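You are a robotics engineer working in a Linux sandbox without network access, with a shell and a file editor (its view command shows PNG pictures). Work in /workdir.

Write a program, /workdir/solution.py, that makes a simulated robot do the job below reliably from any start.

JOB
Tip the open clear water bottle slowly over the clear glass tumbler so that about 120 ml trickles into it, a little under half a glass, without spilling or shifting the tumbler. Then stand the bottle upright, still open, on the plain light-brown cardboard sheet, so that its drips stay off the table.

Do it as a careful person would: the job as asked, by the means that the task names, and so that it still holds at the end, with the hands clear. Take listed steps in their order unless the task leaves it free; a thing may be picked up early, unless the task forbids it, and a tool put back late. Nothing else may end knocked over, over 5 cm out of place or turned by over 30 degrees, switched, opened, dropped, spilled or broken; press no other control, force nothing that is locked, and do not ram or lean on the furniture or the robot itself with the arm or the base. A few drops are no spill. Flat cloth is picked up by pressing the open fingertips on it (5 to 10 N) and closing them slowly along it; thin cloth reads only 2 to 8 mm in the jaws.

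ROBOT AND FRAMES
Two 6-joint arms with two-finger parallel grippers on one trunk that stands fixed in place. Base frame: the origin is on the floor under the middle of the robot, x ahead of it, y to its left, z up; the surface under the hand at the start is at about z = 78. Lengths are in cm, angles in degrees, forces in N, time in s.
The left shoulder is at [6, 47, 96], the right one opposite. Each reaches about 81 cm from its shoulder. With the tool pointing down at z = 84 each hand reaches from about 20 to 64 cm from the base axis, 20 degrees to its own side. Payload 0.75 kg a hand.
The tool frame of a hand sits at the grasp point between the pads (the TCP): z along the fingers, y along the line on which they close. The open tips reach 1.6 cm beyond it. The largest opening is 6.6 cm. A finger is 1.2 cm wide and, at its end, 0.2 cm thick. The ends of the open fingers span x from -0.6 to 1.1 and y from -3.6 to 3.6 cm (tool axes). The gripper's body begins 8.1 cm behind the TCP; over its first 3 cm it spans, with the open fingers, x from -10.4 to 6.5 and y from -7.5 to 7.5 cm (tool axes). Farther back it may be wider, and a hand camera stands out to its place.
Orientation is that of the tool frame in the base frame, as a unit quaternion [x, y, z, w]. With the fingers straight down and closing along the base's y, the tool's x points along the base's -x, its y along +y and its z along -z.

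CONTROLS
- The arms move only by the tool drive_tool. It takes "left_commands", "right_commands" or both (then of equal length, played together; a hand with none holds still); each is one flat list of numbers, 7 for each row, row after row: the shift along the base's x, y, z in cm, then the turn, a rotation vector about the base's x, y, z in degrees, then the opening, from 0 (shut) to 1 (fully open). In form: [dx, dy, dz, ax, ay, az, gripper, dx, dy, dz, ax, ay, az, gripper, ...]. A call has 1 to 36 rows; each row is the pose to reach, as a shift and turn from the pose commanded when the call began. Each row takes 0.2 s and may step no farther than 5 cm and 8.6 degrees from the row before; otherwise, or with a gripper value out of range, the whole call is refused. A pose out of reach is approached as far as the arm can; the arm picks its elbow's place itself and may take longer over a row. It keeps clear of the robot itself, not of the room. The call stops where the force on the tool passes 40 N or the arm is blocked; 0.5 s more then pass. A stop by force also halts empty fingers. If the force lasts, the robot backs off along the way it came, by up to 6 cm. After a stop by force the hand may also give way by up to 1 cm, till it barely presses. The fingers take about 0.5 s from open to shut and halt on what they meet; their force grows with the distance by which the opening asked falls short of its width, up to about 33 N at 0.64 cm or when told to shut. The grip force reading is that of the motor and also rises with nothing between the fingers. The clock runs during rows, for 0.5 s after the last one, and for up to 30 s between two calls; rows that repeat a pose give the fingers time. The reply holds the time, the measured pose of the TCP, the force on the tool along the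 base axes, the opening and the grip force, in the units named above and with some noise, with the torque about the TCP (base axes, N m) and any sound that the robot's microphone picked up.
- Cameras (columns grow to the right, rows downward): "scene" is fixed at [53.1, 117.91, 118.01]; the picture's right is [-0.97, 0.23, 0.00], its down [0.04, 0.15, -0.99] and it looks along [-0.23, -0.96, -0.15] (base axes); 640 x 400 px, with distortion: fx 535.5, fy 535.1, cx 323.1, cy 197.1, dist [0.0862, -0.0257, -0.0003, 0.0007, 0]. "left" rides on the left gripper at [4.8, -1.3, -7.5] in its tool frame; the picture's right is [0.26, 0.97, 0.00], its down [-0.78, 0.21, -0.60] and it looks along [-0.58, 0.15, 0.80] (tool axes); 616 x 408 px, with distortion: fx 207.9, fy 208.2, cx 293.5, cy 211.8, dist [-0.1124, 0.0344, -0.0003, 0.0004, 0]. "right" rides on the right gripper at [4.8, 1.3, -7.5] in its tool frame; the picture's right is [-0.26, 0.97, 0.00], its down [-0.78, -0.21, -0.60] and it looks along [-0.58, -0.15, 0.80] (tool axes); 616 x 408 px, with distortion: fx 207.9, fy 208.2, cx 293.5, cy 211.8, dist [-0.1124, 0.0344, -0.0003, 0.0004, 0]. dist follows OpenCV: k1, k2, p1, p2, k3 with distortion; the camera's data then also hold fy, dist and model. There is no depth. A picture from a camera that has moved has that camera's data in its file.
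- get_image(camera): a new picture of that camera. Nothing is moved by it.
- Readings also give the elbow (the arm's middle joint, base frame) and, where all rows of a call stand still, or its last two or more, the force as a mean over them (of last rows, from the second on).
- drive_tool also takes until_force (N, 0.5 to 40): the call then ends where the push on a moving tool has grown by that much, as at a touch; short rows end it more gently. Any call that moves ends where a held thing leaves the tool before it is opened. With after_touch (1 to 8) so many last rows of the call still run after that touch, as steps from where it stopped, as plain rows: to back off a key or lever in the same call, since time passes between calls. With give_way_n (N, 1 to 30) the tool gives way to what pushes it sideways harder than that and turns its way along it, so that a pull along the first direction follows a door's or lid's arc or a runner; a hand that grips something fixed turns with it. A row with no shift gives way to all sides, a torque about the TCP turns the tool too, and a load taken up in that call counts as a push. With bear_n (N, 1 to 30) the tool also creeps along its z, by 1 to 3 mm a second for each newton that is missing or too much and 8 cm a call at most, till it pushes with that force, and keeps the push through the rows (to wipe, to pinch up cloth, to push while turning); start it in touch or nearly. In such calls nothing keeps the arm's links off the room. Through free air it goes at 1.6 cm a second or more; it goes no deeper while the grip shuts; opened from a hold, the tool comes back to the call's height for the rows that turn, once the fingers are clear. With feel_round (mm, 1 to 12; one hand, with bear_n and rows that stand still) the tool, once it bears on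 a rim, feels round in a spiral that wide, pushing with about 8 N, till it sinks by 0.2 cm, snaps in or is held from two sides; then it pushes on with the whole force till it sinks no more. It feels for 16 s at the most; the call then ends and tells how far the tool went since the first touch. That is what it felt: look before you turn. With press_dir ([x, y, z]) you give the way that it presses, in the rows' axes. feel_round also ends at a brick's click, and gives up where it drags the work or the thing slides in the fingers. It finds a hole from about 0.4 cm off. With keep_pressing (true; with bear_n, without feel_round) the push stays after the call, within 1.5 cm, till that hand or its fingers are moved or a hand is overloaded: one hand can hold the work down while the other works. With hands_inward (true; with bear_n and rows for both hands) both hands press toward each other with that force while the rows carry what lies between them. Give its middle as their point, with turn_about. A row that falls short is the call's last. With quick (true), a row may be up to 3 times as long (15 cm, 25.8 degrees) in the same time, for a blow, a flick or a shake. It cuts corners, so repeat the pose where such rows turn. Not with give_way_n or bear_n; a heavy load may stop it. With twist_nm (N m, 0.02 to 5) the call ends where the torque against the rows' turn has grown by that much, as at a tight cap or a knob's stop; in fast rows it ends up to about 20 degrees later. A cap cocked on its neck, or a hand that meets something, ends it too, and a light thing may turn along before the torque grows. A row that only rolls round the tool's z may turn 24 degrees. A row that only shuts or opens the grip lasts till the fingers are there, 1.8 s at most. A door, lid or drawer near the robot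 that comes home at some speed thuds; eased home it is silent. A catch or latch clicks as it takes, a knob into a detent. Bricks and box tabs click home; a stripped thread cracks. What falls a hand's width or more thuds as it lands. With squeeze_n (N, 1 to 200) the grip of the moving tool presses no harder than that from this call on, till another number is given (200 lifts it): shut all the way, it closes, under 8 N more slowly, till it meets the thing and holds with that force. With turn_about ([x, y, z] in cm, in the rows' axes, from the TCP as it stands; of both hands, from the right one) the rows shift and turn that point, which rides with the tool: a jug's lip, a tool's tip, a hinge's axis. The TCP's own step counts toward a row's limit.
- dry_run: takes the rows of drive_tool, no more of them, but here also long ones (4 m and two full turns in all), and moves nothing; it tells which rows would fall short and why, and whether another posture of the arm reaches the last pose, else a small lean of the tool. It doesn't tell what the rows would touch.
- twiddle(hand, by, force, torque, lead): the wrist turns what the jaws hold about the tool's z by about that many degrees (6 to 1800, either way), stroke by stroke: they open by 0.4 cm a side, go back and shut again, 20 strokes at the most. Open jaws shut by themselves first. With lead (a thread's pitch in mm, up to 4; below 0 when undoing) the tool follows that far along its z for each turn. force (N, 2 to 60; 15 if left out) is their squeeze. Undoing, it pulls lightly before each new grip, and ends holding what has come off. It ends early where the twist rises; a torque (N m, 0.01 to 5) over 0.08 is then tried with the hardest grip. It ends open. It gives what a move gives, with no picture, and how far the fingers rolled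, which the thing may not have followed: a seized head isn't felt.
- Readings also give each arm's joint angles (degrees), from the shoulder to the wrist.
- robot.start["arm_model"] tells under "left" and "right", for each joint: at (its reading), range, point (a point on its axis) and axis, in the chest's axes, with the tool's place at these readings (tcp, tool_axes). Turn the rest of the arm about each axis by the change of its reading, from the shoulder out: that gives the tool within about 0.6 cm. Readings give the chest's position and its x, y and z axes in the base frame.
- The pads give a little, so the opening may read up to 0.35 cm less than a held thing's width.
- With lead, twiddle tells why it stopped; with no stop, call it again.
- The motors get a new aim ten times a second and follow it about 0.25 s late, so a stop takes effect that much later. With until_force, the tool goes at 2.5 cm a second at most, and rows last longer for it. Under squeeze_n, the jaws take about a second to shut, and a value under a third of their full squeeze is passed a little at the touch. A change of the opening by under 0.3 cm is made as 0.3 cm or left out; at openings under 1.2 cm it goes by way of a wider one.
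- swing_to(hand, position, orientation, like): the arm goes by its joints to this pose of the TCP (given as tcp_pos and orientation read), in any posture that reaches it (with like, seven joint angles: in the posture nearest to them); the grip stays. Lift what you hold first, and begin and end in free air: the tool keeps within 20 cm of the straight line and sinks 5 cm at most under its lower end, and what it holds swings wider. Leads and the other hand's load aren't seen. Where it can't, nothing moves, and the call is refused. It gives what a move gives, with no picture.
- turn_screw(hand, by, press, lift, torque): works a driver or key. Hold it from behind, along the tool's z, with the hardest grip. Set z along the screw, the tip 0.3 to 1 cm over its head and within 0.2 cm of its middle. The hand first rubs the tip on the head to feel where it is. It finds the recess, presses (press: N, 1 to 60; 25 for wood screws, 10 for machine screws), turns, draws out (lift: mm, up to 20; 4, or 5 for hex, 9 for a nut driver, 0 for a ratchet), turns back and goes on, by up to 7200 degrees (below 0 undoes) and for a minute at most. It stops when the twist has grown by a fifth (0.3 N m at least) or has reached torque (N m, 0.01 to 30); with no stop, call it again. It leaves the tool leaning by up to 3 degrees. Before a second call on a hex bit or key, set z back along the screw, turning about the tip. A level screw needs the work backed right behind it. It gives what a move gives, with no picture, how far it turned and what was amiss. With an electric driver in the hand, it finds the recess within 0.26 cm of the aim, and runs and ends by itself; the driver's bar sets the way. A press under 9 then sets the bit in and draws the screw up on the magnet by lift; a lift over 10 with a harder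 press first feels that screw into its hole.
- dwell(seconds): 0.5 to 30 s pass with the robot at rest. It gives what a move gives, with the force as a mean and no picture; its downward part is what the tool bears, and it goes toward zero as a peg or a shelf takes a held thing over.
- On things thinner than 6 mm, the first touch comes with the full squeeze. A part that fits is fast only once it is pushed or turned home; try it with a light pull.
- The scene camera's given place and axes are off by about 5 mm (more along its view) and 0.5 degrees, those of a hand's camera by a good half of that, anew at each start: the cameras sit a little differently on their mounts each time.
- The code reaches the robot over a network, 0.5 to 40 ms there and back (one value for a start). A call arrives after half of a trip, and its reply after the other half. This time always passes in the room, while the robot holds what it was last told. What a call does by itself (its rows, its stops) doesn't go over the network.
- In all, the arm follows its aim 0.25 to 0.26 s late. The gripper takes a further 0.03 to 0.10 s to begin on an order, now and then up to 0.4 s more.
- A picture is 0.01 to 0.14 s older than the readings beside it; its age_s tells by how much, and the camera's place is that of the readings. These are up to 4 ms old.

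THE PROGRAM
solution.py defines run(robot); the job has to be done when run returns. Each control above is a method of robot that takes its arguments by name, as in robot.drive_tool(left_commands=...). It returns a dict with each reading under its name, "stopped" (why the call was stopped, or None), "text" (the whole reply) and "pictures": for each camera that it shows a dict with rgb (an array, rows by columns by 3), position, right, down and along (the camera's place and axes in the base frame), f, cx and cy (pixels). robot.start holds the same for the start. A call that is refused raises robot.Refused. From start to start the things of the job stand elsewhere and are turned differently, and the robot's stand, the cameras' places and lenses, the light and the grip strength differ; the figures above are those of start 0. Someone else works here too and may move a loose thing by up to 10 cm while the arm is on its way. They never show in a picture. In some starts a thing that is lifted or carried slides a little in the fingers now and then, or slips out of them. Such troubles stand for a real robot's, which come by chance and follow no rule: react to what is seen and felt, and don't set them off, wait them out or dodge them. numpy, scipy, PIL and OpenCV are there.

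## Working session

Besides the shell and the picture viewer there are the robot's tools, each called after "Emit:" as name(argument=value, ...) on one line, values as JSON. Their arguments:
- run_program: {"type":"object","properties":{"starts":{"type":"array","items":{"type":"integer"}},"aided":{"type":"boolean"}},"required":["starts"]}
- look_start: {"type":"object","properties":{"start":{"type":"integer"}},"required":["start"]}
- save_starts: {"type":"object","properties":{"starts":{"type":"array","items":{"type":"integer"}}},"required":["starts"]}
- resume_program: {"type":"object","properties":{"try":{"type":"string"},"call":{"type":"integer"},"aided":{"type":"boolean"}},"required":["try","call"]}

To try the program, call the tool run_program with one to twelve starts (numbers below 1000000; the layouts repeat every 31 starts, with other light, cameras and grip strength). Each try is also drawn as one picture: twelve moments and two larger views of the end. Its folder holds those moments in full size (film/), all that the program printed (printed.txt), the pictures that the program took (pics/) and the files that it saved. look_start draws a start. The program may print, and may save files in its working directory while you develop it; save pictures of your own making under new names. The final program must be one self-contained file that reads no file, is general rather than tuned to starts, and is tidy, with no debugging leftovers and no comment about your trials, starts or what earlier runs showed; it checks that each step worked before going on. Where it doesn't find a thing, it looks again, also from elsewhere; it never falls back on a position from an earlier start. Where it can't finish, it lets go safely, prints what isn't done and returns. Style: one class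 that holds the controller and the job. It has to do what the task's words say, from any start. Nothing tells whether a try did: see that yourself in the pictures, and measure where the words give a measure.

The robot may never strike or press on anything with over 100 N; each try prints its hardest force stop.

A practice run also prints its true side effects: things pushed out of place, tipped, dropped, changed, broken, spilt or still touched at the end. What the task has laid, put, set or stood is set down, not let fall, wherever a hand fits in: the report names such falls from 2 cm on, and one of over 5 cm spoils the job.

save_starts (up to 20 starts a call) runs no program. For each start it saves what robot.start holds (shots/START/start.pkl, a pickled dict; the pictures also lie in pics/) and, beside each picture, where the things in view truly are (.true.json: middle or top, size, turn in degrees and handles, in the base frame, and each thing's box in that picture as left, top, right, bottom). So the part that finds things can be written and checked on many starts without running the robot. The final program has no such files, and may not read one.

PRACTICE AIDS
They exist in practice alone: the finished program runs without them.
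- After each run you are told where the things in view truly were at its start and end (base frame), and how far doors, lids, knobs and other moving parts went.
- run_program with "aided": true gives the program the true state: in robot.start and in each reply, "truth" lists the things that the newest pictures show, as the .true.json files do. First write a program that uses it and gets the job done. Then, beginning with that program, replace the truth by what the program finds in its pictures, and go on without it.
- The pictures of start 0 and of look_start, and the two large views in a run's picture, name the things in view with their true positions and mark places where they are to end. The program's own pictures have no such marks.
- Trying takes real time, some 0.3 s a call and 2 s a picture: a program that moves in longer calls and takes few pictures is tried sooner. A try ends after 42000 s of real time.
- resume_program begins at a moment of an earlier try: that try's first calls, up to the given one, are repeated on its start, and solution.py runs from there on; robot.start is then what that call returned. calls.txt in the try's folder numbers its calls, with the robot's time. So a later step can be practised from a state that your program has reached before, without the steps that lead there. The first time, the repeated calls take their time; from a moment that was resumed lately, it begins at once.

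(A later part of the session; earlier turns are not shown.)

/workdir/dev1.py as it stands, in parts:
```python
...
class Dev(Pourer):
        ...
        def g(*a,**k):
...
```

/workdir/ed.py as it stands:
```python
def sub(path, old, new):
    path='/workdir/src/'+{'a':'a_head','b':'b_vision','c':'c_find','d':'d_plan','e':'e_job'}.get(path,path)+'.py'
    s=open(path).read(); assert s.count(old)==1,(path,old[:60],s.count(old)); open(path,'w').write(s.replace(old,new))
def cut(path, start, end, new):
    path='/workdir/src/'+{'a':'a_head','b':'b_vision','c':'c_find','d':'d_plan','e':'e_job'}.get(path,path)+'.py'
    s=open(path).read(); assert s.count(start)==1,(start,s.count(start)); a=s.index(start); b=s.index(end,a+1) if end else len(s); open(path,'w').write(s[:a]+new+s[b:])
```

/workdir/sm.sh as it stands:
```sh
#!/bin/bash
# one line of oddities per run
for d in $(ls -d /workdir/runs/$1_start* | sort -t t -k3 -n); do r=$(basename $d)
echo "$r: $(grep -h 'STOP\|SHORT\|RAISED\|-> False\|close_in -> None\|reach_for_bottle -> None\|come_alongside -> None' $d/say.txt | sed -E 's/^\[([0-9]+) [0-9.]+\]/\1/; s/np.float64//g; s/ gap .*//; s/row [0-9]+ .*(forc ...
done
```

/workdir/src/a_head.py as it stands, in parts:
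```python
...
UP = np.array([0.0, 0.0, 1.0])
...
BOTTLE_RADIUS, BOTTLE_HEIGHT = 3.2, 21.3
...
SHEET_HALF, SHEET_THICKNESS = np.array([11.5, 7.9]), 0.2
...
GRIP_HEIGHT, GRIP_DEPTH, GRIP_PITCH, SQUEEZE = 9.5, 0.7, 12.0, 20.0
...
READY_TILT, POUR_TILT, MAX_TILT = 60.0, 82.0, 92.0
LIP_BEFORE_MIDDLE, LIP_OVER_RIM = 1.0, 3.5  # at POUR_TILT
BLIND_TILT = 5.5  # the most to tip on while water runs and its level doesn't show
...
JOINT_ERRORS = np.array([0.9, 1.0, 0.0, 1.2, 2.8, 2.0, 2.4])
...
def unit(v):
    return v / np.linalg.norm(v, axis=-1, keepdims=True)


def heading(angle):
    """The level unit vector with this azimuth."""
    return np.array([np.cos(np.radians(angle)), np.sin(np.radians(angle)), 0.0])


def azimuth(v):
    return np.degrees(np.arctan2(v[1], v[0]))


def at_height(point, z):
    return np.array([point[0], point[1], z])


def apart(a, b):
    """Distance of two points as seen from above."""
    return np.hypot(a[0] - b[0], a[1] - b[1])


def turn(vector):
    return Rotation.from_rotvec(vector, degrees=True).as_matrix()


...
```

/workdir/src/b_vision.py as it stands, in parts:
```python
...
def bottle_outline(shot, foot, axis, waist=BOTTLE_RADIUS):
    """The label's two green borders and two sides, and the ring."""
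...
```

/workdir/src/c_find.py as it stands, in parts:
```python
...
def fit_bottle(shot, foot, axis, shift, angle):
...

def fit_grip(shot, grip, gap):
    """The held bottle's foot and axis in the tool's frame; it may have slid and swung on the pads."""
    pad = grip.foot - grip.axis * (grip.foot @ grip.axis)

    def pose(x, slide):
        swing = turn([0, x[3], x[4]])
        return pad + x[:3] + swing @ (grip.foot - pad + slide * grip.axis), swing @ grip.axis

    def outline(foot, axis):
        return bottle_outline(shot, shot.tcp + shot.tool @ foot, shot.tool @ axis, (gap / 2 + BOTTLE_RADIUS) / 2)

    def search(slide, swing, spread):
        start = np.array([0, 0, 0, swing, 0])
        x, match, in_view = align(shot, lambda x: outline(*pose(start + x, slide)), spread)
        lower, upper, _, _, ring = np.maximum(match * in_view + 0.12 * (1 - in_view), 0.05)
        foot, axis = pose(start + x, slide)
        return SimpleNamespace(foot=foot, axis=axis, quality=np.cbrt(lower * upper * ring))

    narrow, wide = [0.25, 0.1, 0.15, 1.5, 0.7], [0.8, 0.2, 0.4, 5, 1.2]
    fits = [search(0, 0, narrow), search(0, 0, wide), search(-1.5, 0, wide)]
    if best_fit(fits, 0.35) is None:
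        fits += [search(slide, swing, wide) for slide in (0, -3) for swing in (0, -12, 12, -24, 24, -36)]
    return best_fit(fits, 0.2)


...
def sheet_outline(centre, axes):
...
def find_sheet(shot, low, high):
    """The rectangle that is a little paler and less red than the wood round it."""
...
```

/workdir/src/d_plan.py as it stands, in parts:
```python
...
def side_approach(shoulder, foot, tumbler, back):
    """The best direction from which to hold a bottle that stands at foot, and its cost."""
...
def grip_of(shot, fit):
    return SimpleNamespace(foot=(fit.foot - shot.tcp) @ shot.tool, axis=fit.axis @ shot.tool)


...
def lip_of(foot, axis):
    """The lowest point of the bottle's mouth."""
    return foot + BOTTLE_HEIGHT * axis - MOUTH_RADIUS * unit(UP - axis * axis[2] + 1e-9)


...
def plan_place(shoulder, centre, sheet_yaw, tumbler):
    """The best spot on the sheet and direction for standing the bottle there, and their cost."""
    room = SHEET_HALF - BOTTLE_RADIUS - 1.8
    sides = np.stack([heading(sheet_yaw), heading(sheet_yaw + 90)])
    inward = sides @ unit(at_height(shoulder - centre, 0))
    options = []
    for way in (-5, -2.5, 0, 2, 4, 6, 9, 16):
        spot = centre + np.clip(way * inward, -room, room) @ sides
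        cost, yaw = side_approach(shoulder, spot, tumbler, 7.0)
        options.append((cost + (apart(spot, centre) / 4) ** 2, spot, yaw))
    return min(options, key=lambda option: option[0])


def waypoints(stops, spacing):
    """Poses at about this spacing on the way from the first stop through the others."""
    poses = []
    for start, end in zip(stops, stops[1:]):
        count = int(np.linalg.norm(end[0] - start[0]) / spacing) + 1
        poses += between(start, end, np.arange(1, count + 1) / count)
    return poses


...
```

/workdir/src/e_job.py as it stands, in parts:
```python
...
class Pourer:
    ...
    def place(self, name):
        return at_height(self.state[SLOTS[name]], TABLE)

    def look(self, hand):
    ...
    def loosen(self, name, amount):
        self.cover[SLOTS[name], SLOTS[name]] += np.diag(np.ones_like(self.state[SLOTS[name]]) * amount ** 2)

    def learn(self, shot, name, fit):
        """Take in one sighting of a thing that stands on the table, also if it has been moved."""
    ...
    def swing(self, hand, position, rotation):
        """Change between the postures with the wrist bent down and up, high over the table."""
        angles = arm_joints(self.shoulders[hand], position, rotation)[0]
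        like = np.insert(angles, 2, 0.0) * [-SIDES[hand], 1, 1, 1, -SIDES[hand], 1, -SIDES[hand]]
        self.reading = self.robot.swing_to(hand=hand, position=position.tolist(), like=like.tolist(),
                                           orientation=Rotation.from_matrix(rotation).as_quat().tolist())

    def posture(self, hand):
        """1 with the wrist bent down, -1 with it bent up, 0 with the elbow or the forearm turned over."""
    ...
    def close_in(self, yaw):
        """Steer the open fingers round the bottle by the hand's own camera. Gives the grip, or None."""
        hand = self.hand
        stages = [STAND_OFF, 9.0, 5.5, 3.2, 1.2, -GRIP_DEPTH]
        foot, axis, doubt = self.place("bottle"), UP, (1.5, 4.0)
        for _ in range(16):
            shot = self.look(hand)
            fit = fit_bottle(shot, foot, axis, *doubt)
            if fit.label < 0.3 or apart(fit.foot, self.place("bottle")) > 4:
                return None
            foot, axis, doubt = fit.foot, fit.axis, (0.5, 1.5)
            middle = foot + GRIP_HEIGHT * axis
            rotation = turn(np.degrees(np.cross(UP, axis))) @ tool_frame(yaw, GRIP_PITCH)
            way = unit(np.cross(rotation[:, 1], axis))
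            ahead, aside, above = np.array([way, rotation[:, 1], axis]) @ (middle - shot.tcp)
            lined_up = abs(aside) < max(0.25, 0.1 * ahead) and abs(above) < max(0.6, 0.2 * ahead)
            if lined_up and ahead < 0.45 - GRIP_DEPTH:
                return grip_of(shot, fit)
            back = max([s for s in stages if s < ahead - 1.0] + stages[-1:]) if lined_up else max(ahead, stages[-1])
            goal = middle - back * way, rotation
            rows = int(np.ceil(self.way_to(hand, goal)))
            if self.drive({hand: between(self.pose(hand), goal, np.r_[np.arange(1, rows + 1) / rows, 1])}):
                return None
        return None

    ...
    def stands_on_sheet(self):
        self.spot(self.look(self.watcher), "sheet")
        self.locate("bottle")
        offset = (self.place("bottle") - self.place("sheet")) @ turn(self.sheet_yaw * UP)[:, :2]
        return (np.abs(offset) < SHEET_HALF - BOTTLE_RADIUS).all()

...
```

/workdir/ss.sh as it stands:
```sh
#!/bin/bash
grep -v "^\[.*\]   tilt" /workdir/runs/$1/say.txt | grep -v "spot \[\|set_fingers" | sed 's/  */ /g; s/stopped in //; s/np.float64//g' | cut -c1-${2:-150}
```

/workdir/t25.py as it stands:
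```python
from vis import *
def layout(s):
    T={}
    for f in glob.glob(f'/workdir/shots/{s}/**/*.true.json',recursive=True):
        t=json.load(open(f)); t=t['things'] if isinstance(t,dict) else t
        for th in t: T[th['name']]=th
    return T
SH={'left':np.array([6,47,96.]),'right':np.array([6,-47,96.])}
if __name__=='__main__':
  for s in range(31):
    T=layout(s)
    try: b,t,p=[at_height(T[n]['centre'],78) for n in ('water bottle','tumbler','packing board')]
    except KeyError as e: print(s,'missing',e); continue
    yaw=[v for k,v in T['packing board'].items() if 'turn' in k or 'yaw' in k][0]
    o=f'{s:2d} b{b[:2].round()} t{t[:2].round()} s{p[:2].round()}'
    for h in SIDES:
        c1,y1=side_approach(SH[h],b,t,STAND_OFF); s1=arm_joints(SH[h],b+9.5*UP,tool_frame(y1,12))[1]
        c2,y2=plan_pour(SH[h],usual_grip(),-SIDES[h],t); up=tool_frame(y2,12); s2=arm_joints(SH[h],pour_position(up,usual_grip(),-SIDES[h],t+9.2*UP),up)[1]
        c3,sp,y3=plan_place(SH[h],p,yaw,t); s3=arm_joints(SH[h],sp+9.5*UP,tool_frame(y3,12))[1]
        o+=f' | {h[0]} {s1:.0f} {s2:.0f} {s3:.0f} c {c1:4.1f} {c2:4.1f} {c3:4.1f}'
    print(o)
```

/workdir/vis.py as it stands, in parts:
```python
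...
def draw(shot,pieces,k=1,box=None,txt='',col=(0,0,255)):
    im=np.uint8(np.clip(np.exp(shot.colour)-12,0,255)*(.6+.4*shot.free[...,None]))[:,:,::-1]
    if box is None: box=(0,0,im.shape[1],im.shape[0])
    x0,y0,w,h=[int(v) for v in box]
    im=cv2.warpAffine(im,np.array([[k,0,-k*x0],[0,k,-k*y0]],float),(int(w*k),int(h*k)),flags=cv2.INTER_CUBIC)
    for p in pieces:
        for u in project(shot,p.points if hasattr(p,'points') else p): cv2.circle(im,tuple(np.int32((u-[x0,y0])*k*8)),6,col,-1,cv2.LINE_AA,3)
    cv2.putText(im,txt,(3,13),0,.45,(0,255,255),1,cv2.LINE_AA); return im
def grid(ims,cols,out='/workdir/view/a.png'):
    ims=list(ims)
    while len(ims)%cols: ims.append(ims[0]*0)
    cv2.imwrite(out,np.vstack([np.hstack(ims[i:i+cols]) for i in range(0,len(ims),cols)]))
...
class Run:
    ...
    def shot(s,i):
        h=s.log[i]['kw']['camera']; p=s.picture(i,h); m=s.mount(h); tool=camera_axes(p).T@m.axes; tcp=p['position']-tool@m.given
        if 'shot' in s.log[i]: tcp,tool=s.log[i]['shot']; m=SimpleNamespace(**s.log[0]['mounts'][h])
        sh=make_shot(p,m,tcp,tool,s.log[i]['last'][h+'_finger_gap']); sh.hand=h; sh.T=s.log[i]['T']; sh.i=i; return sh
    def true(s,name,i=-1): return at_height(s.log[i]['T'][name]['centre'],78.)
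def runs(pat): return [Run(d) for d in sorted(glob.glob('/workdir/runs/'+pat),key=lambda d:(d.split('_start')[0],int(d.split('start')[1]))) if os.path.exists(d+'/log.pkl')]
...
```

Emit:
run_program(starts=[9,2,6,7,8,10,11,12,13,14,17,18], aided=true)

```text
start 9: the program ran to its end; ended at 285 s after 357 calls; force stops 0; side effects: none; picture: runs/019_start9/film.png
truly, at the start (base frame, cm): water bottle middle [51.5, -9.1, 88.6], turned 93.0 degrees; tumbler middle [59.5, 14.4, 82.6], turned -101.0 degrees; packing board middle [32.7, -18.5, 78.1], turned 99.0 degrees; kitchen scale tare button middle [54.4, -32.5, 79.9], slid to -0.0 (shut 0.0, open 0.2); kitchen scale middle [63.0, -27.0, 78.9], turned -90.0 degrees; middle table drawer middle [44.8, -12.5, 65.7], slid to 0.0 (shut 0.0, open 33.0)
truly, at the end (base frame, cm): water bottle middle [31.3, -16.9, 88.9], turned 103.0 degrees; tumbler middle [59.5, 14.4, 82.6], turned -101.0 degrees; packing board middle [32.7, -18.5, 78.1], turned 99.0 degrees; kitchen scale tare button middle [54.4, -32.5, 79.9], slid to -0.0 (shut 0.0, open 0.2)
truly, parts that move: kitchen scale tare button slides from 0 (shut) to 2 (open) mm: -0 at the start, -0 to -0 on the way, -0 at the end; middle table drawer slides from 0 (shut) to 330 (open) mm: 0 at the start, 0 to 0 on the way, 0 at the end; poetry book cover turns from 0 (shut) to 180 (open) degrees: -0 at the start, -0 to -0 on the way, -0 at the end; spray bottle trigger turns from 0 (shut) to 20 (open) degrees: -0 at the start, -0 to -0 on the way, -0 at the end; left table drawer slides from 0 (shut) to 330 (open) mm: 0 at the start, 0 to 0 on the way, 0 at the end; desk fan speed dial turns from 0 (shut) to 120 (open)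 degrees: 0 at the start, 0 to 0 on the way, 0 at the end; press handle turns from 0 (shut) to 1800 (open) degrees: 0 at the start, 0 to 0 on the way, 0 at the end; desk fan vanes turns from 0 (shut) to 180 (open) degrees: -0 at the start, -0 to -0 on the way, -0 at the end
trickle True 120 ml; Poured about 120 ml; the bottle stands on the sheet.
left t 285.5 calls 358 stops 1

start 2: the program ran to its end; ended at 163 s after 218 calls; force stops 0; side effects: none; picture: runs/019_start2/film.png
truly, at the start (base frame, cm): water bottle middle [52.8, 8.9, 88.6], turned -109.0 degrees; tumbler middle [41.2, 11.5, 82.6], turned 71.0 degrees; packing board middle [37.1, -28.0, 78.1], turned -130.0 degrees; kitchen scale tare button middle [54.4, -27.5, 79.9], slid to -0.0 (shut 0.0, open 0.2); dust cloth middle [65.7, 62.3, 78.1], its own corners [[50.0, 76.9, 78.1], [50.9, 48.7, 78.3], [79.6, 48.6, 78.1], [78.8, 76.9, 78.1]], 100% lying open
truly, at the end (base frame, cm): water bottle middle [39.9, -25.0, 88.9], turned 172.0 degrees; tumbler middle [41.2, 11.5, 82.6], turned 71.0 degrees; packing board middle [37.1, -28.0, 78.1], turned -130.0 degrees; kitchen scale tare button middle [54.4, -27.5, 79.9], slid to -0.0 (shut 0.0, open 0.2)
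truly, parts that move: kitchen scale tare button slides from 0 (shut) to 2 (open) mm: -0 at the start, -0 to -0 on the way, -0 at the end; spray bottle trigger turns from 0 (shut) to 20 (open) degrees: -0 at the start, -0 to -0 on the way, -0 at the end; middle table drawer slides from 0 (shut) to 330 (open) mm: 0 at the start, 0 to 0 on the way, 0 at the end; poetry book cover turns from 0 (shut) to 180 (open) degrees: -0 at the start, -0 to -0 on the way, -0 at the end; desk fan speed dial turns from 0 (shut) to 120 (open) degrees: 0 at the start, 0 to 0 on the way, 0 at the end; history book cover turns from 0 (shut) to 180 (open) degrees: -0 at the start, -0 to -0 on the way, -0 at the end; right table drawer slides from 0 (shut) to 330 (open) mm: 0 at the start, 0 to 0 on the way, 0 at the end; ink pad lid turns from 0 (shut) to 180 (open) degrees: 180 at the start, 180 to 180 on the way, 180 at the end
trickle True 122 ml; Poured about 122 ml; the bottle stands on the sheet.
right t 163.0 calls 219 stops 0

start 6: the program ran to its end; ended at 163 s after 221 calls; force stops 0; side effects: none; picture: runs/019_start6/film.png
truly, at the start (base frame, cm): water bottle middle [48.1, 5.4, 88.6], turned 148.0 degrees; tumbler middle [32.7, 15.3, 82.6], turned -173.0 degrees; packing board middle [35.6, -19.9, 78.1], turned -52.0 degrees; kitchen scale tare button middle [54.4, -22.5, 79.9], slid to -0.0 (shut 0.0, open 0.2)
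truly, at the end (base frame, cm): water bottle middle [35.8, -18.5, 88.9], turned 170.0 degrees; tumbler middle [32.7, 15.3, 82.6], turned -173.0 degrees; packing board middle [35.6, -19.9, 78.1], turned -52.0 degrees; kitchen scale tare button middle [54.4, -22.5, 79.9], slid to -0.0 (shut 0.0, open 0.2); index card middle [55.5, -35.0, 78.0], turned -85.0 degrees
truly, parts that move: kitchen scale tare button slides from 0 (shut) to 2 (open) mm: -0 at the start, -0 to -0 on the way, -0 at the end; middle table drawer slides from 0 (shut) to 330 (open) mm: 0 at the start, 0 to 0 on the way, 0 at the end; poetry book cover turns from 0 (shut) to 180 (open) degrees: -0 at the start, -0 to -0 on the way, -0 at the end; spray bottle trigger turns from 0 (shut) to 20 (open) degrees: -0 at the start, -0 to -0 on the way, -0 at the end; left table drawer slides from 0 (shut) to 330 (open) mm: 0 at the start, 0 to 0 on the way, 0 at the end; right table drawer slides from 0 (shut) to 330 (open) mm: 0 at the start, 0 to 0 on the way, 0 at the end; history book cover turns from 0 (shut) to 180 (open) degrees: -0 at the start, -0 to -0 on the way, -0 at the end
trickle True 124 ml; Poured about 124 ml; the bottle stands on the sheet.
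right t 162.6 calls 222 stops 0

start 7: the program ran to its end; ended at 162 s after 220 calls; force stops 0; side effects: none; picture: runs/019_start7/film.png
truly, at the start (base frame, cm): water bottle middle [45.5, -3.4, 88.6], turned 151.0 degrees; tumbler middle [31.5, 9.0, 82.6], turned -51.0 degrees; packing board middle [36.4, -28.1, 78.1], turned -65.0 degrees; kitchen scale tare button middle [54.4, -32.5, 79.9], slid to -0.0 (shut 0.0, open 0.2); kitchen scale middle [63.0, -27.0, 78.9], turned -90.0 degrees; index card middle [55.5, -45.0, 78.0], turned -85.0 degrees
truly, at the end (base frame, cm): water bottle middle [37.2, -26.2, 88.9], turned 121.0 degrees; tumbler middle [31.5, 9.0, 82.6], turned -51.0 degrees; packing board middle [36.4, -28.1, 78.1], turned -65.0 degrees; kitchen scale tare button middle [54.4, -32.5, 79.9], slid to -0.0 (shut 0.0, open 0.2)
truly, parts that move: kitchen scale tare button slides from 0 (shut) to 2 (open) mm: -0 at the start, -0 to -0 on the way, -0 at the end; poetry book cover turns from 0 (shut) to 180 (open) degrees: -0 at the start, -0 to -0 on the way, -0 at the end; middle table drawer slides from 0 (shut) to 330 (open) mm: 0 at the start, 0 to 0 on the way, 0 at the end; spray bottle trigger turns from 0 (shut) to 20 (open) degrees: -0 at the start, -0 to -0 on the way, -0 at the end; left table drawer slides from 0 (shut) to 330 (open) mm: 0 at the start, 0 to 0 on the way, 0 at the end
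trickle True 116 ml; Poured about 116 ml; the bottle stands on the sheet.
right t 162.3 calls 221 stops 0

start 8: the program ran to its end; ended at 203 s after 273 calls; force stops 0; side effects: none; picture: runs/019_start8/film.png
truly, at the start (base frame, cm): water bottle middle [49.5, 8.5, 88.6], turned 35.0 degrees; tumbler middle [58.3, 22.5, 82.6], turned -58.0 degrees; packing board middle [35.2, -14.6, 78.1], turned 146.0 degrees; kitchen scale tare button middle [54.4, -22.5, 79.9], slid to -0.0 (shut 0.0, open 0.2)
truly, at the end (base frame, cm): water bottle middle [34.7, -14.7, 88.9], turned 17.0 degrees; tumbler middle [58.3, 22.5, 82.6], turned -58.0 degrees; packing board middle [35.2, -14.6, 78.1], turned 146.0 degrees; kitchen scale tare button middle [54.4, -22.5, 79.9], slid to -0.0 (shut 0.0, open 0.2)
truly, parts that move: kitchen scale tare button slides from 0 (shut) to 2 (open) mm: -0 at the start, -0 to -0 on the way, -0 at the end; poetry book cover turns from 0 (shut) to 180 (open) degrees: -0 at the start, -0 to -0 on the way, -0 at the end; middle table drawer slides from 0 (shut) to 330 (open) mm: 0 at the start, 0 to 0 on the way, 0 at the end; left table drawer slides from 0 (shut) to 330 (open) mm: 0 at the start, 0 to 0 on the way, 0 at the end; spray bottle trigger turns from 0 (shut) to 20 (open) degrees: -0 at the start, -0 to -0 on the way, -0 at the end; desk fan speed dial turns from 0 (shut) to 120 (open) degrees: 0 at the start, 0 to 0 on the way, 0 at the end; press handle turns from 0 (shut) to 1800 (open) degrees: 0 at the start, 0 to 0 on the way, 0 at the end; desk fan vanes turns from 0 (shut) to 180 (open) degrees: -0 at the start, -0 to -0 on the way, -0 at the end
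trickle True 118 ml; Poured about 118 ml; the bottle stands on the sheet.
left t 203.2 calls 274 stops 0

start 10: the program ran to its end; ended at 257 s after 311 calls; force stops 0; side effects: none; picture: runs/019_start10/film.png
truly, at the start (base frame, cm): water bottle middle [52.1, -11.3, 88.6], turned 139.0 degrees; tumbler middle [48.6, 8.6, 82.6], turned 97.0 degrees; packing board middle [38.0, -31.0, 78.1], turned -84.0 degrees; kitchen scale tare button middle [59.4, -32.5, 79.9], slid to -0.0 (shut 0.0, open 0.2); index card middle [60.5, -45.0, 78.0], turned -85.0 degrees; kitchen scale middle [68.0, -27.0, 78.9], turned -90.0 degrees; index card middle [70.5, -44.5, 78.0], turned -93.0 degrees
truly, at the end (base frame, cm): water bottle middle [39.1, -28.2, 88.9], turned 117.0 degrees; tumbler middle [48.6, 8.6, 82.6], turned 97.0 degrees; packing board middle [38.0, -31.0, 78.1], turned -84.0 degrees; kitchen scale tare button middle [59.4, -32.5, 79.9], slid to -0.0 (shut 0.0, open 0.2)
truly, parts that move: kitchen scale tare button slides from 0 (shut) to 2 (open) mm: -0 at the start, -0 to -0 on the way, -0 at the end; middle table drawer slides from 0 (shut) to 330 (open) mm: 0 at the start, 0 to 0 on the way, 0 at the end; poetry book cover turns from 0 (shut) to 180 (open) degrees: -0 at the start, -0 to -0 on the way, -0 at the end; spray bottle trigger turns from 0 (shut) to 20 (open) degrees: -0 at the start, -0 to -0 on the way, -0 at the end; right table drawer slides from 0 (shut) to 330 (open) mm: 0 at the start, 0 to 0 on the way, 0 at the end; history book cover turns from 0 (shut) to 180 (open) degrees: -0 at the start, -0 to -0 on the way, -0 at the end
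trickle True 120 ml; Poured about 120 ml; the bottle stands on the sheet.
right t 257.4 calls 312 stops 0

start 11: the program ran to its end; ended at 243 s after 218 calls; force stops 0; side effects: none; picture: runs/019_start11/film.png
truly, at the start (base frame, cm): water bottle middle [25.2, 4.7, 88.6], turned 20.0 degrees; tumbler middle [25.8, 19.9, 82.6], turned -82.0 degrees; packing board middle [30.9, -15.7, 78.1], turned -98.0 degrees; kitchen scale tare button middle [49.4, -27.5, 79.9], slid to -0.0 (shut 0.0, open 0.2); poetry book cover middle [58.0, 36.6, 81.1], turned to -0.0 degrees (shut 0.0, open 180.0); lid middle [58.0, 0.0, 78.6], turned -90.0 degrees; book middle [58.0, 36.2, 79.5], turned -90.0 degrees
truly, at the end (base frame, cm): water bottle middle [25.2, 4.7, 88.6], turned 20.0 degrees; tumbler middle [25.8, 19.9, 82.6], turned -82.0 degrees; packing board middle [30.9, -15.7, 78.1], turned -98.0 degrees; kitchen scale tare button middle [49.4, -27.5, 79.9], slid to -0.0 (shut 0.0, open 0.2); kitchen scale middle [58.0, -22.0, 78.9], turned -90.0 degrees; spray bottle trigger middle [76.7, -11.6, 100.5], turned to -0.0 degrees (shut 0.0, open 20.0); index card middle [50.5, -40.0, 78.0], turned -85.0 degrees; lid middle [58.0, 0.0, 78.6], turned -90.0 degrees; spray bottle middle [78.0, -15.0, 91.5], turned -70.0 degrees; index card middle [60.5, -39.5, 78.0], turned -93.0 degrees
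truly, parts that move: kitchen scale tare button slides from 0 (shut) to 2 (open) mm: -0 at the start, -0 to -0 on the way, -0 at the end; poetry book cover turns from 0 (shut) to 180 (open) degrees: -0 at the start, -0 to -0 on the way, -0 at the end; spray bottle trigger turns from 0 (shut) to 20 (open) degrees: -0 at the start, -0 to -0 on the way, -0 at the end; middle table drawer slides from 0 (shut) to 330 (open) mm: 0 at the start, 0 to 0 on the way, 0 at the end
Not done: the bottle could not be picked up. About 0 ml are in the tumbler, and the bottle is not known to stand on the sheet.
right t 243.3 calls 219 stops 0

start 12: the program ran to its end; ended at 177 s after 247 calls; force stops 0; side effects: none; picture: runs/019_start12/film.png
truly, at the start (base frame, cm): water bottle middle [38.7, 6.7, 88.6], turned 86.0 degrees; tumbler middle [61.5, 9.0, 82.6], turned -18.0 degrees; packing board middle [42.6, -16.6, 78.1], turned -69.0 degrees
truly, at the end (base frame, cm): water bottle middle [39.3, -10.4, 88.9], turned 53.0 degrees; tumbler middle [61.5, 9.0, 82.6], turned -18.0 degrees; packing board middle [42.6, -16.6, 78.1], turned -69.0 degrees
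truly, parts that move: poetry book cover turns from 0 (shut) to 180 (open) degrees: -0 at the start, -0 to -0 on the way, -0 at the end; left table drawer slides from 0 (shut) to 330 (open) mm: 0 at the start, 0 to 0 on the way, 0 at the end; middle table drawer slides from 0 (shut) to 330 (open) mm: 0 at the start, 0 to 0 on the way, 0 at the end; kitchen scale tare button slides from 0 (shut) to 2 (open) mm: -0 at the start, -0 to -0 on the way, -0 at the end; spray bottle trigger turns from 0 (shut) to 20 (open) degrees: -0 at the start, -0 to -0 on the way, -0 at the end; desk fan speed dial turns from 0 (shut) to 120 (open) degrees: 0 at the start, 0 to 0 on the way, 0 at the end; desk fan vanes turns from 0 (shut) to 180 (open) degrees: -0 at the start, -0 to -0 on the way, -0 at the end
trickle True 122 ml; Poured about 122 ml; the bottle stands on the sheet.
left t 176.8 calls 248 stops 0

start 13: the program ran to its end; ended at 294 s after 359 calls; force stops 1, the hardest at 40 N; side effects: none; picture: runs/019_start13/film.png
truly, at the start (base frame, cm): water bottle middle [46.7, 13.7, 88.6], turned -20.0 degrees; tumbler middle [33.0, 11.9, 82.6], turned 0.0 degrees; packing board middle [35.0, -24.4, 78.1], turned 65.0 degrees; kitchen scale tare button middle [54.4, -27.5, 79.9], slid to -0.0 (shut 0.0, open 0.2)
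truly, at the end (base frame, cm): water bottle middle [32.7, -20.7, 88.9], turned 38.0 degrees; tumbler middle [33.0, 11.9, 82.6], turned 0.0 degrees; packing board middle [35.0, -24.4, 78.1], turned 65.0 degrees; kitchen scale tare button middle [54.4, -27.5, 79.9], slid to -0.0 (shut 0.0, open 0.2)
truly, parts that move: kitchen scale tare button slides from 0 (shut) to 2 (open) mm: -0 at the start, -0 to -0 on the way, -0 at the end; poetry book cover turns from 0 (shut) to 180 (open) degrees: -0 at the start, -0 to -0 on the way, -0 at the end; left table drawer slides from 0 (shut) to 330 (open) mm: 0 at the start, 0 to 0 on the way, 0 at the end; middle table drawer slides from 0 (shut) to 330 (open) mm: 0 at the start, 0 to 0 on the way, 0 at the end; spray bottle trigger turns from 0 (shut) to 20 (open) degrees: -0 at the start, -0 to -0 on the way, -0 at the end
trickle True 120 ml; Poured about 120 ml; the bottle stands on the sheet.
left t 294.1 calls 360 stops 1

start 14: the program ran to its end; ended at 167 s after 229 calls; force stops 0; side effects: none; picture: runs/019_start14/film.png
truly, at the start (base frame, cm): water bottle middle [50.1, 2.1, 88.6], turned -22.0 degrees; tumbler middle [33.4, 11.2, 82.6], turned 110.0 degrees; packing board middle [34.4, -13.7, 78.1], turned 2.0 degrees; kitchen scale tare button middle [54.4, -27.5, 79.9], slid to -0.0 (shut 0.0, open 0.2)
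truly, at the end (base frame, cm): water bottle middle [35.9, -13.2, 88.9], turned 11.0 degrees; tumbler middle [33.4, 11.2, 82.6], turned 110.0 degrees; packing board middle [34.4, -13.7, 78.1], turned 2.0 degrees; kitchen scale tare button middle [54.4, -27.5, 79.9], slid to -0.0 (shut 0.0, open 0.2); kitchen scale middle [63.0, -22.0, 78.9], turned -90.0 degrees; index card middle [55.5, -40.0, 78.0], turned -85.0 degrees
truly, parts that move: kitchen scale tare button slides from 0 (shut) to 2 (open) mm: -0 at the start, -0 to -0 on the way, -0 at the end; poetry book cover turns from 0 (shut) to 180 (open) degrees: -0 at the start, -0 to -0 on the way, -0 at the end; spray bottle trigger turns from 0 (shut) to 20 (open) degrees: -0 at the start, -0 to -0 on the way, -0 at the end; middle table drawer slides from 0 (shut) to 330 (open) mm: 0 at the start, 0 to 0 on the way, 0 at the end; desk fan speed dial turns from 0 (shut) to 120 (open) degrees: 0 at the start, 0 to 0 on the way, 0 at the end; left table drawer slides from 0 (shut) to 330 (open) mm: 0 at the start, 0 to 0 on the way, 0 at the end
trickle True 120 ml; Poured about 120 ml; the bottle stands on the sheet.
right t 166.7 calls 230 stops 0

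start 17: the program ran to its end; ended at 205 s after 276 calls; force stops 0; side effects: none; picture: runs/019_start17/film.png
truly, at the start (base frame, cm): water bottle middle [27.8, 1.7, 88.6], turned 157.0 degrees; tumbler middle [48.5, 15.0, 82.6], turned 18.0 degrees; packing board middle [32.4, -23.7, 78.1], turned -178.0 degrees; kitchen scale tare button middle [49.4, -27.5, 79.9], slid to -0.0 (shut 0.0, open 0.2); lid middle [58.0, 0.0, 78.6], turned -90.0 degrees; kitchen scale middle [58.0, -22.0, 78.9], turned -90.0 degrees; middle table drawer middle [39.8, -7.5, 65.7], slid to 0.0 (shut 0.0, open 33.0)
truly, at the end (base frame, cm): water bottle middle [31.2, -20.4, 88.9], turned -169.0 degrees; tumbler middle [48.5, 15.0, 82.6], turned 18.0 degrees; packing board middle [32.4, -23.7, 78.1], turned -177.0 degrees; kitchen scale tare button middle [49.4, -27.5, 79.9], slid to -0.0 (shut 0.0, open 0.2); index card middle [50.5, -40.0, 78.0], turned -85.0 degrees; kitchen scale middle [58.0, -22.0, 78.9], turned -90.0 degrees
truly, parts that move: kitchen scale tare button slides from 0 (shut) to 2 (open) mm: -0 at the start, -0 to -0 on the way, -0 at the end; middle table drawer slides from 0 (shut) to 330 (open) mm: 0 at the start, 0 to 0 on the way, 0 at the end; poetry book cover turns from 0 (shut) to 180 (open) degrees: -0 at the start, -0 to -0 on the way, -0 at the end; left table drawer slides from 0 (shut) to 330 (open) mm: 0 at the start, 0 to 0 on the way, 0 at the end; spray bottle trigger turns from 0 (shut) to 20 (open) degrees: -0 at the start, -0 to -0 on the way, -0 at the end; desk fan speed dial turns from 0 (shut) to 120 (open) degrees: 0 at the start, 0 to 0 on the way, 0 at the end; desk fan vanes turns from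 0 (shut) to 180 (open) degrees: -0 at the start, -0 to -0 on the way, -0 at the end
trickle True 116 ml; Poured about 116 ml; the bottle stands on the sheet.
left t 205.4 calls 277 stops 0

start 18: the program ran to its end; ended at 216 s after 292 calls; force stops 1, the hardest at 40 N; side effects: none; picture: runs/019_start18/film.png
truly, at the start (base frame, cm): water bottle middle [48.0, -5.3, 88.6], turned -98.0 degrees; tumbler middle [51.8, 10.9, 82.6], turned -13.0 degrees; packing board middle [36.6, -24.4, 78.1], turned -77.0 degrees; kitchen scale tare button middle [54.4, -32.5, 79.9], slid to -0.0 (shut 0.0, open 0.2)
truly, at the end (base frame, cm): water bottle middle [34.1, -21.0, 88.9], turned -135.0 degrees; tumbler middle [51.8, 10.9, 82.6], turned -13.0 degrees; packing board middle [36.6, -24.4, 78.1], turned -77.0 degrees
truly, parts that move: kitchen scale tare button slides from 0 (shut) to 2 (open) mm: -0 at the start, -0 to -0 on the way, -0 at the end; poetry book cover turns from 0 (shut) to 180 (open) degrees: -0 at the start, -0 to -0 on the way, -0 at the end; middle table drawer slides from 0 (shut) to 330 (open) mm: 0 at the start, 0 to 0 on the way, 0 at the end; left table drawer slides from 0 (shut) to 330 (open) mm: 0 at the start, 0 to 0 on the way, 0 at the end; spray bottle trigger turns from 0 (shut) to 20 (open) degrees: -0 at the start, -0 to -0 on the way, -0 at the end; desk fan vanes turns from 0 (shut) to 180 (open) degrees: -0 at the start, -0 to -0 on the way, -0 at the end; desk fan speed dial turns from 0 (shut) to 120 (open) degrees: 0 at the start, 0 to 0 on the way, 0 at the end
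trickle True 124 ml; Poured about 124 ml; the bottle stands on the sheet.
left t 215.8 calls 293 stops 1
```

```bash
cd /workdir; ./sm.sh 019 10; ./ss.sh 019_start11 110 | head -8
```

```text
019_start2: 
019_start6: 
019_start7: 172 glimpse sheet False right;
019_start8: 39 glimpse tumbler False left;
019_start9: 54 STOP left stopped in row 3 left hand the held t;54 lift RAISED Setback ;54 take_bottle RAISED Setback ;115 glimpse tumbler False left;
019_start10: 62 come_alongside RAISED Setback ;62 pour RAISED Setback ;
019_start11: 217 take_bottle RAISED Failure the bottle could no;
019_start12: 
019_start13: 39 lift RAISED Setback ;39 take_bottle RAISED Setback ;57 STOP left stopped in force;291 stands_on_sheet False left;
019_start14: 192 carry False right;203 carry False right;
019_start17: 83 SHORT left 0.5 aim;
019_start18: 49 glimpse tumbler False left;52 STOP left stopped in force;103 SHORT left 0.6 aim;
[25 26.5] survey -> None None b[-0.53 0.35] t[-0.55 0.27] s[-1.22 0.16]
[25 26.5] choose_hand -> None right
[34 41.0] reach_for_bottle -> 90.25814545537928 right
[35 41.0] close_in -> None right TRUE [25.2, 4.7, 88.6] 0
[37 43.1] back_off -> None right
[65 71.6] survey -> None right b[-0.32 0.01] t[-0.23 0.05] s[-0.92 -0.04]
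[65 71.6] choose_hand -> None right
[74 85.3] reach_for_bottle -> 89.94146614648773 right
```

```bash
cd /workdir && cat > t34.py <<'E'
from vis import *
import sys
ims=[]
for a in sys.argv[1:]:
    name,i=a.split(':'); i=int(i); r=Run(name); sh=r.shot(i); f=fit_bottle(sh,r.true('water bottle',i),UP,1.5,4.)
    print(a,f.match,f.in_view,round(f.label,2),f.foot,r.true('water bottle',i))
    ims.append(draw(sh,bottle_outline(sh,f.foot,f.axis),.8,txt=a))
grid(ims,2)
E
python3 t34.py 019_start11:35 019_start11:75; for s in 9 10 13; do ./ss.sh 019_start$s 175 | grep "measure_grip\|RAISED\|STOP" | sed 's/measure_grip -> //; s/left//; s/right//; s/mid.*tilt/tilt/' | head -9; done; ./ss.sh 019_start13 175 | sed -n '/set_down/,$p' | tail -32 | grep -v "measure" | cut -c1-110
```

```text
019_start11:35 [0.48 0.1  0.44 0.26 0.01] [1. 1. 1. 1. 1.] 0.25 [24.71  2.8  78.73] [25.2  4.7 78. ]
019_start11:75 [0.47 0.1  0.43 0.27 0.02] [1. 1. 1. 1. 1.] 0.25 [24.71  2.74 78.69] [25.2  4.7 78. ]
[39 41.7] True  gap 5.45 grip [-0. 0.1 -0.6] [ 0. -1. -1.] tilt 0.7 q 0.38 TRUE [52.0, -9.4, 88.7] 1
[44 46.1] True  gap 5.42 grip [-0. 0.1 -0.6] [ 0. -3. -1.] tilt 2.2 q 0.42 TRUE [51.3, -8.1, 88.7] 3
[46 47.4] True  gap 5.42 grip [-0. 0.2 -0.6] [ 0. -3. -1.] tilt 2.0 q 0.42 TRUE [50.7, -6.7, 88.7] 2
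[48 48.7] True  gap 5.42 grip [-0. 0.1 -0.6] [ 0. -3. -1.] tilt 2.4 q 0.41 TRUE [50.1, -5.4, 88.7] 3
[50 50.0] True  gap 5.42 grip [-0. 0.1 -0.6] [ 0. -3. -1.] tilt 2.3 q 0.42 TRUE [49.5, -4.0, 88.7] 3
[52 51.8] True  gap 5.42 grip [ 1.9 0.1 -0.3] [ 0. -3. -1.] tilt 0.0 q 0.38 TRUE [49.7, -3.8, 88.7] 0
[54 55.4] STOP [''] row 3 (left hand): the held thing left the tool; the commanded pose is now the measured one
[54 55.4] lift RAISED Setback 
[54 55.4] take_bottle RAISED Setback 
[40 41.1] True  gap 5.36 grip [ 0.2 -0.1 -0.6] [ 0. 0. -0.] tilt 0.5 q 0.39 TRUE [52.1, -11.4, 88.7] 0
[44 44.3] True  gap 5.36 grip [ 0.2 -0.2 -0.6] [-0. -1. 0.] tilt 0.7 q 0.40 TRUE [52.1, -11.6, 89.5] 1
[46 45.5] True  gap 5.51 grip [ 1.7 -0.1 -0.4] [-0. -4. 1.] tilt 3.6 q 0.49 TRUE [51.7, -11.7, 88.8] 5
[53 53.1] True  gap 5.36 grip [4.6 0. 0.5] [-0. -4. 1.] tilt 0.2 q 0.29 TRUE [53.9, -5.7, 90.3] 0
[57 56.4] True  gap 5.36 grip [4.6 0.1 0.5] [-0. -4. 1.] tilt 0.0 q 0.29 TRUE [54.9, 0.1, 93.5] 1
[62 62.1] come_alongside RAISED Setback 
[62 62.1] pour RAISED Setback 
[65 65.1] True  gap 5.36 grip [4.6 0.1 0.5] [-0. -4. 1.] tilt 0.1 q 0.28 TRUE [53.7, -5.5, 93.6] 1
[69 68.3] True  gap 5.36 grip [4.6 0.1 0.5] [-0. -4. 0.] tilt 0.3 q 0.29 TRUE [52.2, -11.6, 93.5] 1
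[33 34.7] True  gap 5.34 grip [-0.1 0.1 -0.7] [-0. -0. 0.] tilt 0.6 q 0.36 TRUE [46.8, 13.7, 88.7] 0
[37 37.8] True  gap 5.34 grip [-0. 0.1 -0.7] [-0. -2. 0.] tilt 0.5 q 0.37 TRUE [46.5, 13.8, 89.6] 0
[39 39.6] True  gap 5.42 grip [3.7 0.1 0.3] [-0. -2. 1.] tilt 0.5 q 0.24 TRUE [46.8, 13.6, 88.9] 1
[39 39.6] lift RAISED Setback 
[39 39.6] take_bottle RAISED Setback 
[57 57.6] STOP [''] row 2 (left hand): the force on the tool passed its limit at 40 N (the readings are from after the stop); the commanded pose is now the mea
[97 100.8] True  gap 5.41 grip [-0.1 0.2 -0.6] [-0. 1. 0.] tilt 1.0 q 0.33 TRUE [47.3, 13.3, 88.7] 1
[101 104.3] True  gap 5.39 grip [-0.1 0.2 -0.6] [-0. -1. 0.] tilt 1.3 q 0.36 TRUE [47.0, 13.7, 89.5] 1
[103 105.6] True  gap 5.39 grip [-0.1 0.2 -0.6] [-0. -1. 0.] tilt 1.0 q 0.36 TRUE [47.1, 13.7, 92.5] 1
[271 209.8] glimpse ['sheet'] -> True left
[271 209.8] locate ['sheet'] -> None left
[288 227.9] back_off -> None left
[288 227.9] set_down -> None left
[288 227.9] stand_bottle -> None left TRUE [32.2, -19.3, 88.9] 0
[291 229.3] glimpse ['bottle'] -> True left
[291 229.3] locate ['bottle'] -> None left
[291 229.3] stands_on_sheet -> False left
[291 229.3] choose_hand -> None left
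[301 242.2] reach_for_bottle -> -68.61043974623193 left
[312 250.2] close_in -> ok left TRUE [32.4, -19.8, 88.9] 0
[329 262.9] lift -> None left gap 5.39 grip [-0. 0.2 -0.5] [-0. -1. 0.] mid [ 31.4 -16. 93.5] tilt 0.6
[329 262.9] take_bottle -> None left
[331 265.1] glimpse ['sheet'] -> True left
[335 268.2] carry -> True left
[336 268.2] glimpse ['sheet'] -> True left
[336 268.2] locate ['sheet'] -> None left
[354 288.1] back_off -> None left
[354 288.1] set_down -> None left
[354 288.1] stand_bottle -> None left TRUE [32.7, -20.7, 88.9] 0
[357 289.4] glimpse ['bottle'] -> True left
[357 289.4] locate ['bottle'] -> None left
[357 289.4] stands_on_sheet -> True left
[357 289.4] put_away -> None left
[359 294.1] withdraw -> None left
```

View /workdir/view/a.png

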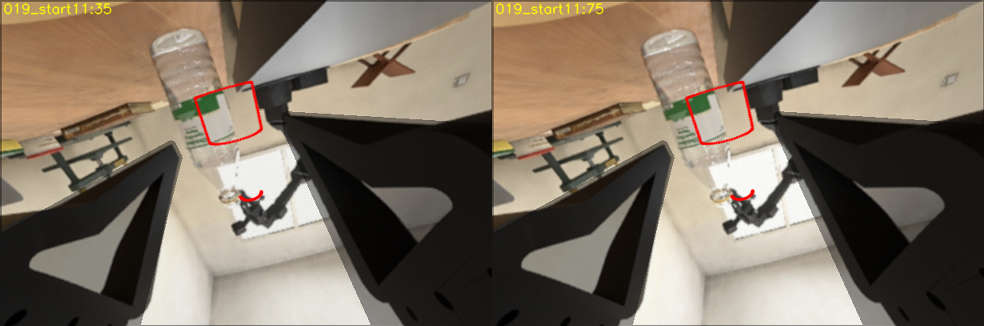

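```bash
cd /workdir && python3 - <<'E'
from ed import *
sub('c','''def fit_grip(shot''','''def seek_bottle(shot, foot):
    """The bottle close ahead of the hand, whose camera may point some degrees off."""
    seeds = [foot + aside * shot.tool[:, 1] + up * UP for aside in (0, -2, 2, -4, 4) for up in (-1, 1)]
    fits = [fit_bottle(shot, seed, UP, 1.2, 4.0) for seed in seeds]
    return max(fits, key=lambda fit: fit.label + 0.3 * fit.match[-1])


def fit_grip(shot''')
cut('e','''        foot, axis, doubt = self.place("bottle")''','''            middle = foot''','''        fit = None
        for _ in range(16):
            shot = self.look(hand)
            fit = fit and fit_bottle(shot, fit.foot, fit.axis, 0.5, 1.5)
            if fit is None or fit.label < 0.3:
                fit = seek_bottle(shot, self.place("bottle"))
            if fit.label < 0.3 or apart(fit.foot, self.place("bottle")) > 5:
                return None
            foot, axis = fit.foot, fit.axis
''')
E
cat > t35.py <<'E'
from vis import *
import sys,time
for r in runs('019*')+runs('018*'):
    o=[]; prev=-9
    for i,c in r.pics:
        if 'close_in' in r.log[i]['where']:
            if i>prev+4 and len(o)<2:
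                sh=r.shot(i); place=at_height(r.log[i]['state'][14:16],78); t=time.time(); f=seek_bottle(sh,place); t=time.time()-t; g=fit_bottle(sh,place,UP,1.5,4.)
                o.append(f'{f.label:.2f}/{g.label:.2f} r{f.match[-1]:.2f} d{(f.foot-place).round(1)} {np.linalg.norm(f.foot-g.foot):.1f}')
            prev=i
    print(r.name[2:],*o)
print(t)
E
python3 t35.py; grep "spot\|carry" runs/019_start14/say.txt | tail -6 | cut -c1-120; python3 - <<'E'
from vis import *
r=Run('019_start14')
for i,d in enumerate(r.log):
    if i>180 and 'state' in d and d['kw']['camera']=='left': print(i,d['state'][18:20],end=' ')
print(r.true('packing board'))
E
```

```text
9_start2 0.53/0.52 r0.39 d[ 0.8 -0.   0.5] 0.2
9_start6 0.55/0.55 r0.36 d[ 1.1 -0.3 -0.4] 0.2
9_start7 0.52/0.52 r0.40 d[ 0.4 -0.5 -0.1] 0.0
9_start8 0.55/0.55 r0.51 d[ 0.  -0.2 -0.3] 0.2
9_start9 0.53/0.53 r0.44 d[ 0.8  0.1 -0.3] 0.0 0.51/0.51 r0.46 d[ 0.7  0.  -0.3] 0.0
9_start10 0.49/0.49 r0.38 d[-0.2  0.1  0.2] 0.1 0.54/0.53 r0.35 d[-0.1 -0.3  0.2] 0.0
9_start11 0.47/0.25 r0.33 d[ 3.4 -1.   0.7] 3.6 0.46/0.25 r0.42 d[ 3.3 -0.9  0.7] 3.7
9_start12 0.52/0.51 r0.44 d[ 0.2 -0.8 -0.6] 0.1
9_start13 0.53/0.53 r0.45 d[ 1.3 -0.  -0.2] 0.0 0.51/0.51 r0.41 d[ 0.9  0.2 -0.2] 0.1
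9_start14 0.42/0.42 r0.36 d[-1.6 -0.1  0.4] 0.1
9_start17 0.42/0.42 r0.47 d[-1.5 -0.2 -0.7] 0.1
9_start18 0.49/0.49 r0.46 d[ 0.2  0.4 -0.2] 0.1
8_start1 0.49/0.49 r0.42 d[ 0.7  0.5 -0.5] 0.1
8_start2 0.51/0.50 r0.39 d[ 0.6 -0.1  0.5] 0.1 0.50/0.50 r0.40 d[1.7 0.2 0.6] 0.0
8_start5 0.53/0.53 r0.44 d[ 0.6 -0.3 -0.2] 0.1
8_start9 0.53/0.53 r0.45 d[ 0.5  0.1 -0.2] 0.1 0.51/0.52 r0.41 d[ 0.7  0.4 -0.2] 0.0
8_start16 0.55/0.55 r0.43 d[-0.4  1.3  0.2] 0.0
8_start23 0.48/0.48 r0.41 d[-0.2  0.2  0. ] 0.1
0.3971846103668213
[56 53.0] carry  -> True right
[192 130.9] carry  -> False right
[203 139.2] carry  -> False right
[207 142.1] carry  -> True right
188 [ 34.86 -12.7 ] 192 [ 34.81 -12.67] 195 [ 30.28 -12.78] 199 [ 30.28 -12.78] 203 [ 30.28 -12.78] 207 [ 34.88 -12.64] 208 [ 34.82 -12.62] 224 [ 34.77 -12.6 ] 226 [ 34.76 -12.57] [ 34.4 -13.7  78. ]
```

```bash
cd /workdir && cat > t36.py <<'E'
from vis import *
import sys
for r in sum([runs(p+'*') for p in sys.argv[1:]],[]):
    ids=[i for i,c in r.pics if 'trickle' in r.log[i]['where']]
    if not ids: continue
    o=[]
    for i in (ids[-30] if len(ids)>30 else ids[0],ids[-2]):
        d=r.log[i]; ft,ax=d['held']; T=d['T']; c=np.array(T['water bottle']['centre']); t=at_height(T['tumbler']['centre'],87.2)
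        a=unit(at_height(ax,0)); tl=np.radians(T['water bottle']['tilt']); ax2=a*np.sin(tl)+UP*np.cos(tl)
        lip=lip_of(c-10.65*ax2,ax2)-t; o.append('%5.1f %4.1f %3.1f'%(lip@a,lip@np.cross(UP,a),lip[2]))
    print(r.name[1:].replace('start',''),d['hand'][0],' | '.join(o),'view %.0f'%((azimuth(t-r.shot(i).position)-azimuth(-a)+180)%360-180),end=' ;; ')
E
python3 t36.py 018 019 | sed 's/;; /\n/g' | paste - - 
```

```text
18_1 l  -0.3  0.5 4.2 |  -0.3  0.1 2.9 view 13 	18_2 r   0.4  2.2 2.2 |   0.0  0.1 2.9 view -8 
18_5 l  -1.4 -0.0 4.0 |  -1.3 -0.4 2.8 view 18 	18_9 l   0.1  0.1 3.6 |   0.1 -0.2 2.7 view 11 
18_16 l  -0.9 -1.0 4.7 |  -0.9 -1.1 4.1 view 9 	18_23 l  -1.1 -0.7 4.1 |  -1.0 -1.1 2.8 view 9 
19_2 r  -0.1 -0.5 4.3 |  -0.2 -0.2 2.7 view -7 	19_6 r  -0.3  0.1 3.6 |  -0.2  0.2 2.2 view -1 
19_7 r  -0.2  0.2 3.6 |  -0.1  0.6 2.1 view -7 	19_8 l  -1.0  0.1 3.3 |  -1.0 -0.3 2.2 view 5 
19_9 l  -0.0  0.7 3.9 |  -0.1  0.3 2.5 view 10 	19_10 r  -0.8  0.2 3.1 |  -0.8  0.4 2.1 view 11 
19_12 l  -2.2 -0.6 3.8 |  -2.2 -1.0 2.4 view -18 	19_13 l  -0.7  0.4 4.0 |  -0.7  0.2 2.9 view 21 
19_14 r  -1.8  0.7 4.4 |  -1.7  1.0 3.8 view -13 	19_17 l  -1.5 -0.8 5.2 |  -1.4 -1.3 4.4 view 24 
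19_18 l  -0.2 -0.7 5.1 |  -0.3 -1.0 4.5 view 17 	
```

```bash
cd /workdir && python3 - <<'E'
from ed import *
sub('a','LIP_BEFORE_MIDDLE, LIP_OVER_RIM = 1.0, 3.5','LIP_BEFORE_MIDDLE, LIP_OVER_RIM = 0.8, 3.6')
sub('e','''        fit = None
        for _ in range(16):''','''        fit, sightings = None, []
        for _ in range(16):''')
sub('e','''            foot, axis = fit.foot, fit.axis
            middle = foot + GRIP_HEIGHT * axis
''','''            sightings.append((shot, fit))
            middle, axis = fit.foot + GRIP_HEIGHT * fit.axis, fit.axis
''')
sub('e','''                return grip_of(shot, fit)
''','''                for seen, found in sightings[:2]:
                    self.learn(seen, "bottle", found)
                return grip_of(shot, fit)
''')
sub('e','''                                           orientation=Rotation.from_matrix(rotation).as_quat().tolist())
''','''                                           orientation=Rotation.from_matrix(rotation).as_quat().tolist())
        self.loosen(hand, 0.3 * JOINT_ERRORS)
''')
cut('d','''    room = SHEET_HALF''','def waypoints','''    sides = np.stack([heading(sheet_yaw), heading(sheet_yaw + 90)])
    toward = np.sign(sides @ (shoulder - centre))
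    options = []
    for offset in [np.array([along, aside]) for along in (-3, 0, 2, 4, 6) for aside in (-1.5, 0, 1.5, 2.7)]:
        spot = centre + (offset * toward) @ sides
        cost, yaw = side_approach(shoulder, spot, tumbler, 7.0)
        options.append((cost + 6 * ((offset / (SHEET_HALF - BOTTLE_RADIUS)) ** 2).sum(), spot, yaw))
    return min(options, key=lambda option: option[0])


''')
sub('e','''        return (np.abs(offset) < SHEET_HALF - BOTTLE_RADIUS).all()''','''        return (np.abs(offset) < SHEET_HALF - BOTTLE_RADIUS + 0.3).all()''')
E
python3 t33.py | awk '{print $1,$2,$4,$5,$6,$11}' | paste - - - - ; cat > t37.py <<'E'
from vis import *
import sys
ims=[]
for a in sys.argv[1:]:
    name,i=a.split(':'); i=int(i); r=Run(name); sh=r.shot(i); p=at_height(r.log[i]['state'][18:20],78); f=find_sheet(sh,p[:2]-13,p[:2]+13)
    print(a,f and (f.foot,f.yaw,f.quality))
    ims.append(draw(sh,sheet_outline(f.point,turn(np.degrees(np.cross(UP,f.axis)))@turn(f.yaw*UP)) if f else [],.8,txt=a))
grid(ims,2)
E
python3 t37.py 019_start14:192 019_start14:203
```

```text
0 l 4 0 4 56	1 l 0 0 6 55	2 r 8 0 2 25	3 r 0 0 3 24
4 l 0 0 4 55	5 l 1 0 0 49	6 r 0 0 1 26	7 r 0 0 3 23
8 l 0 0 0 49	9 l 2 0 1 50	10 r 0 0 3 23	11 r 0 0 1 25
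12 l 0 0 1 53	13 l 2 0 4 54	14 r 0 0 0 29	15 r 0 0 2 25
16 l 7 0 5 55	17 l 0 0 3 55	18 l 0 0 4 55	19 l 5 0 0 45
20 r 0 0 8 19	21 l 1 0 6 55	22 r 0 0 2 26	23 l 4 0 0 51
24 l 3 0 0 50	25 r 0 0 0 31	26 l 6 0 5 56	27 r 0 0 8 19
28 r 0 1 0 29	29 l 5 0 2 54	30 l 0 0 7 56	0.7988197803497314     
019_start14:192 (array([ 30.13, -12.41,  79.16]), np.float64(1.6364822231044007), np.float64(0.4458921455407096))
019_start14:203 (array([ 34.85, -12.61,  78.15]), np.float64(2.6328240026210663), np.float64(0.4079832327072209))
```

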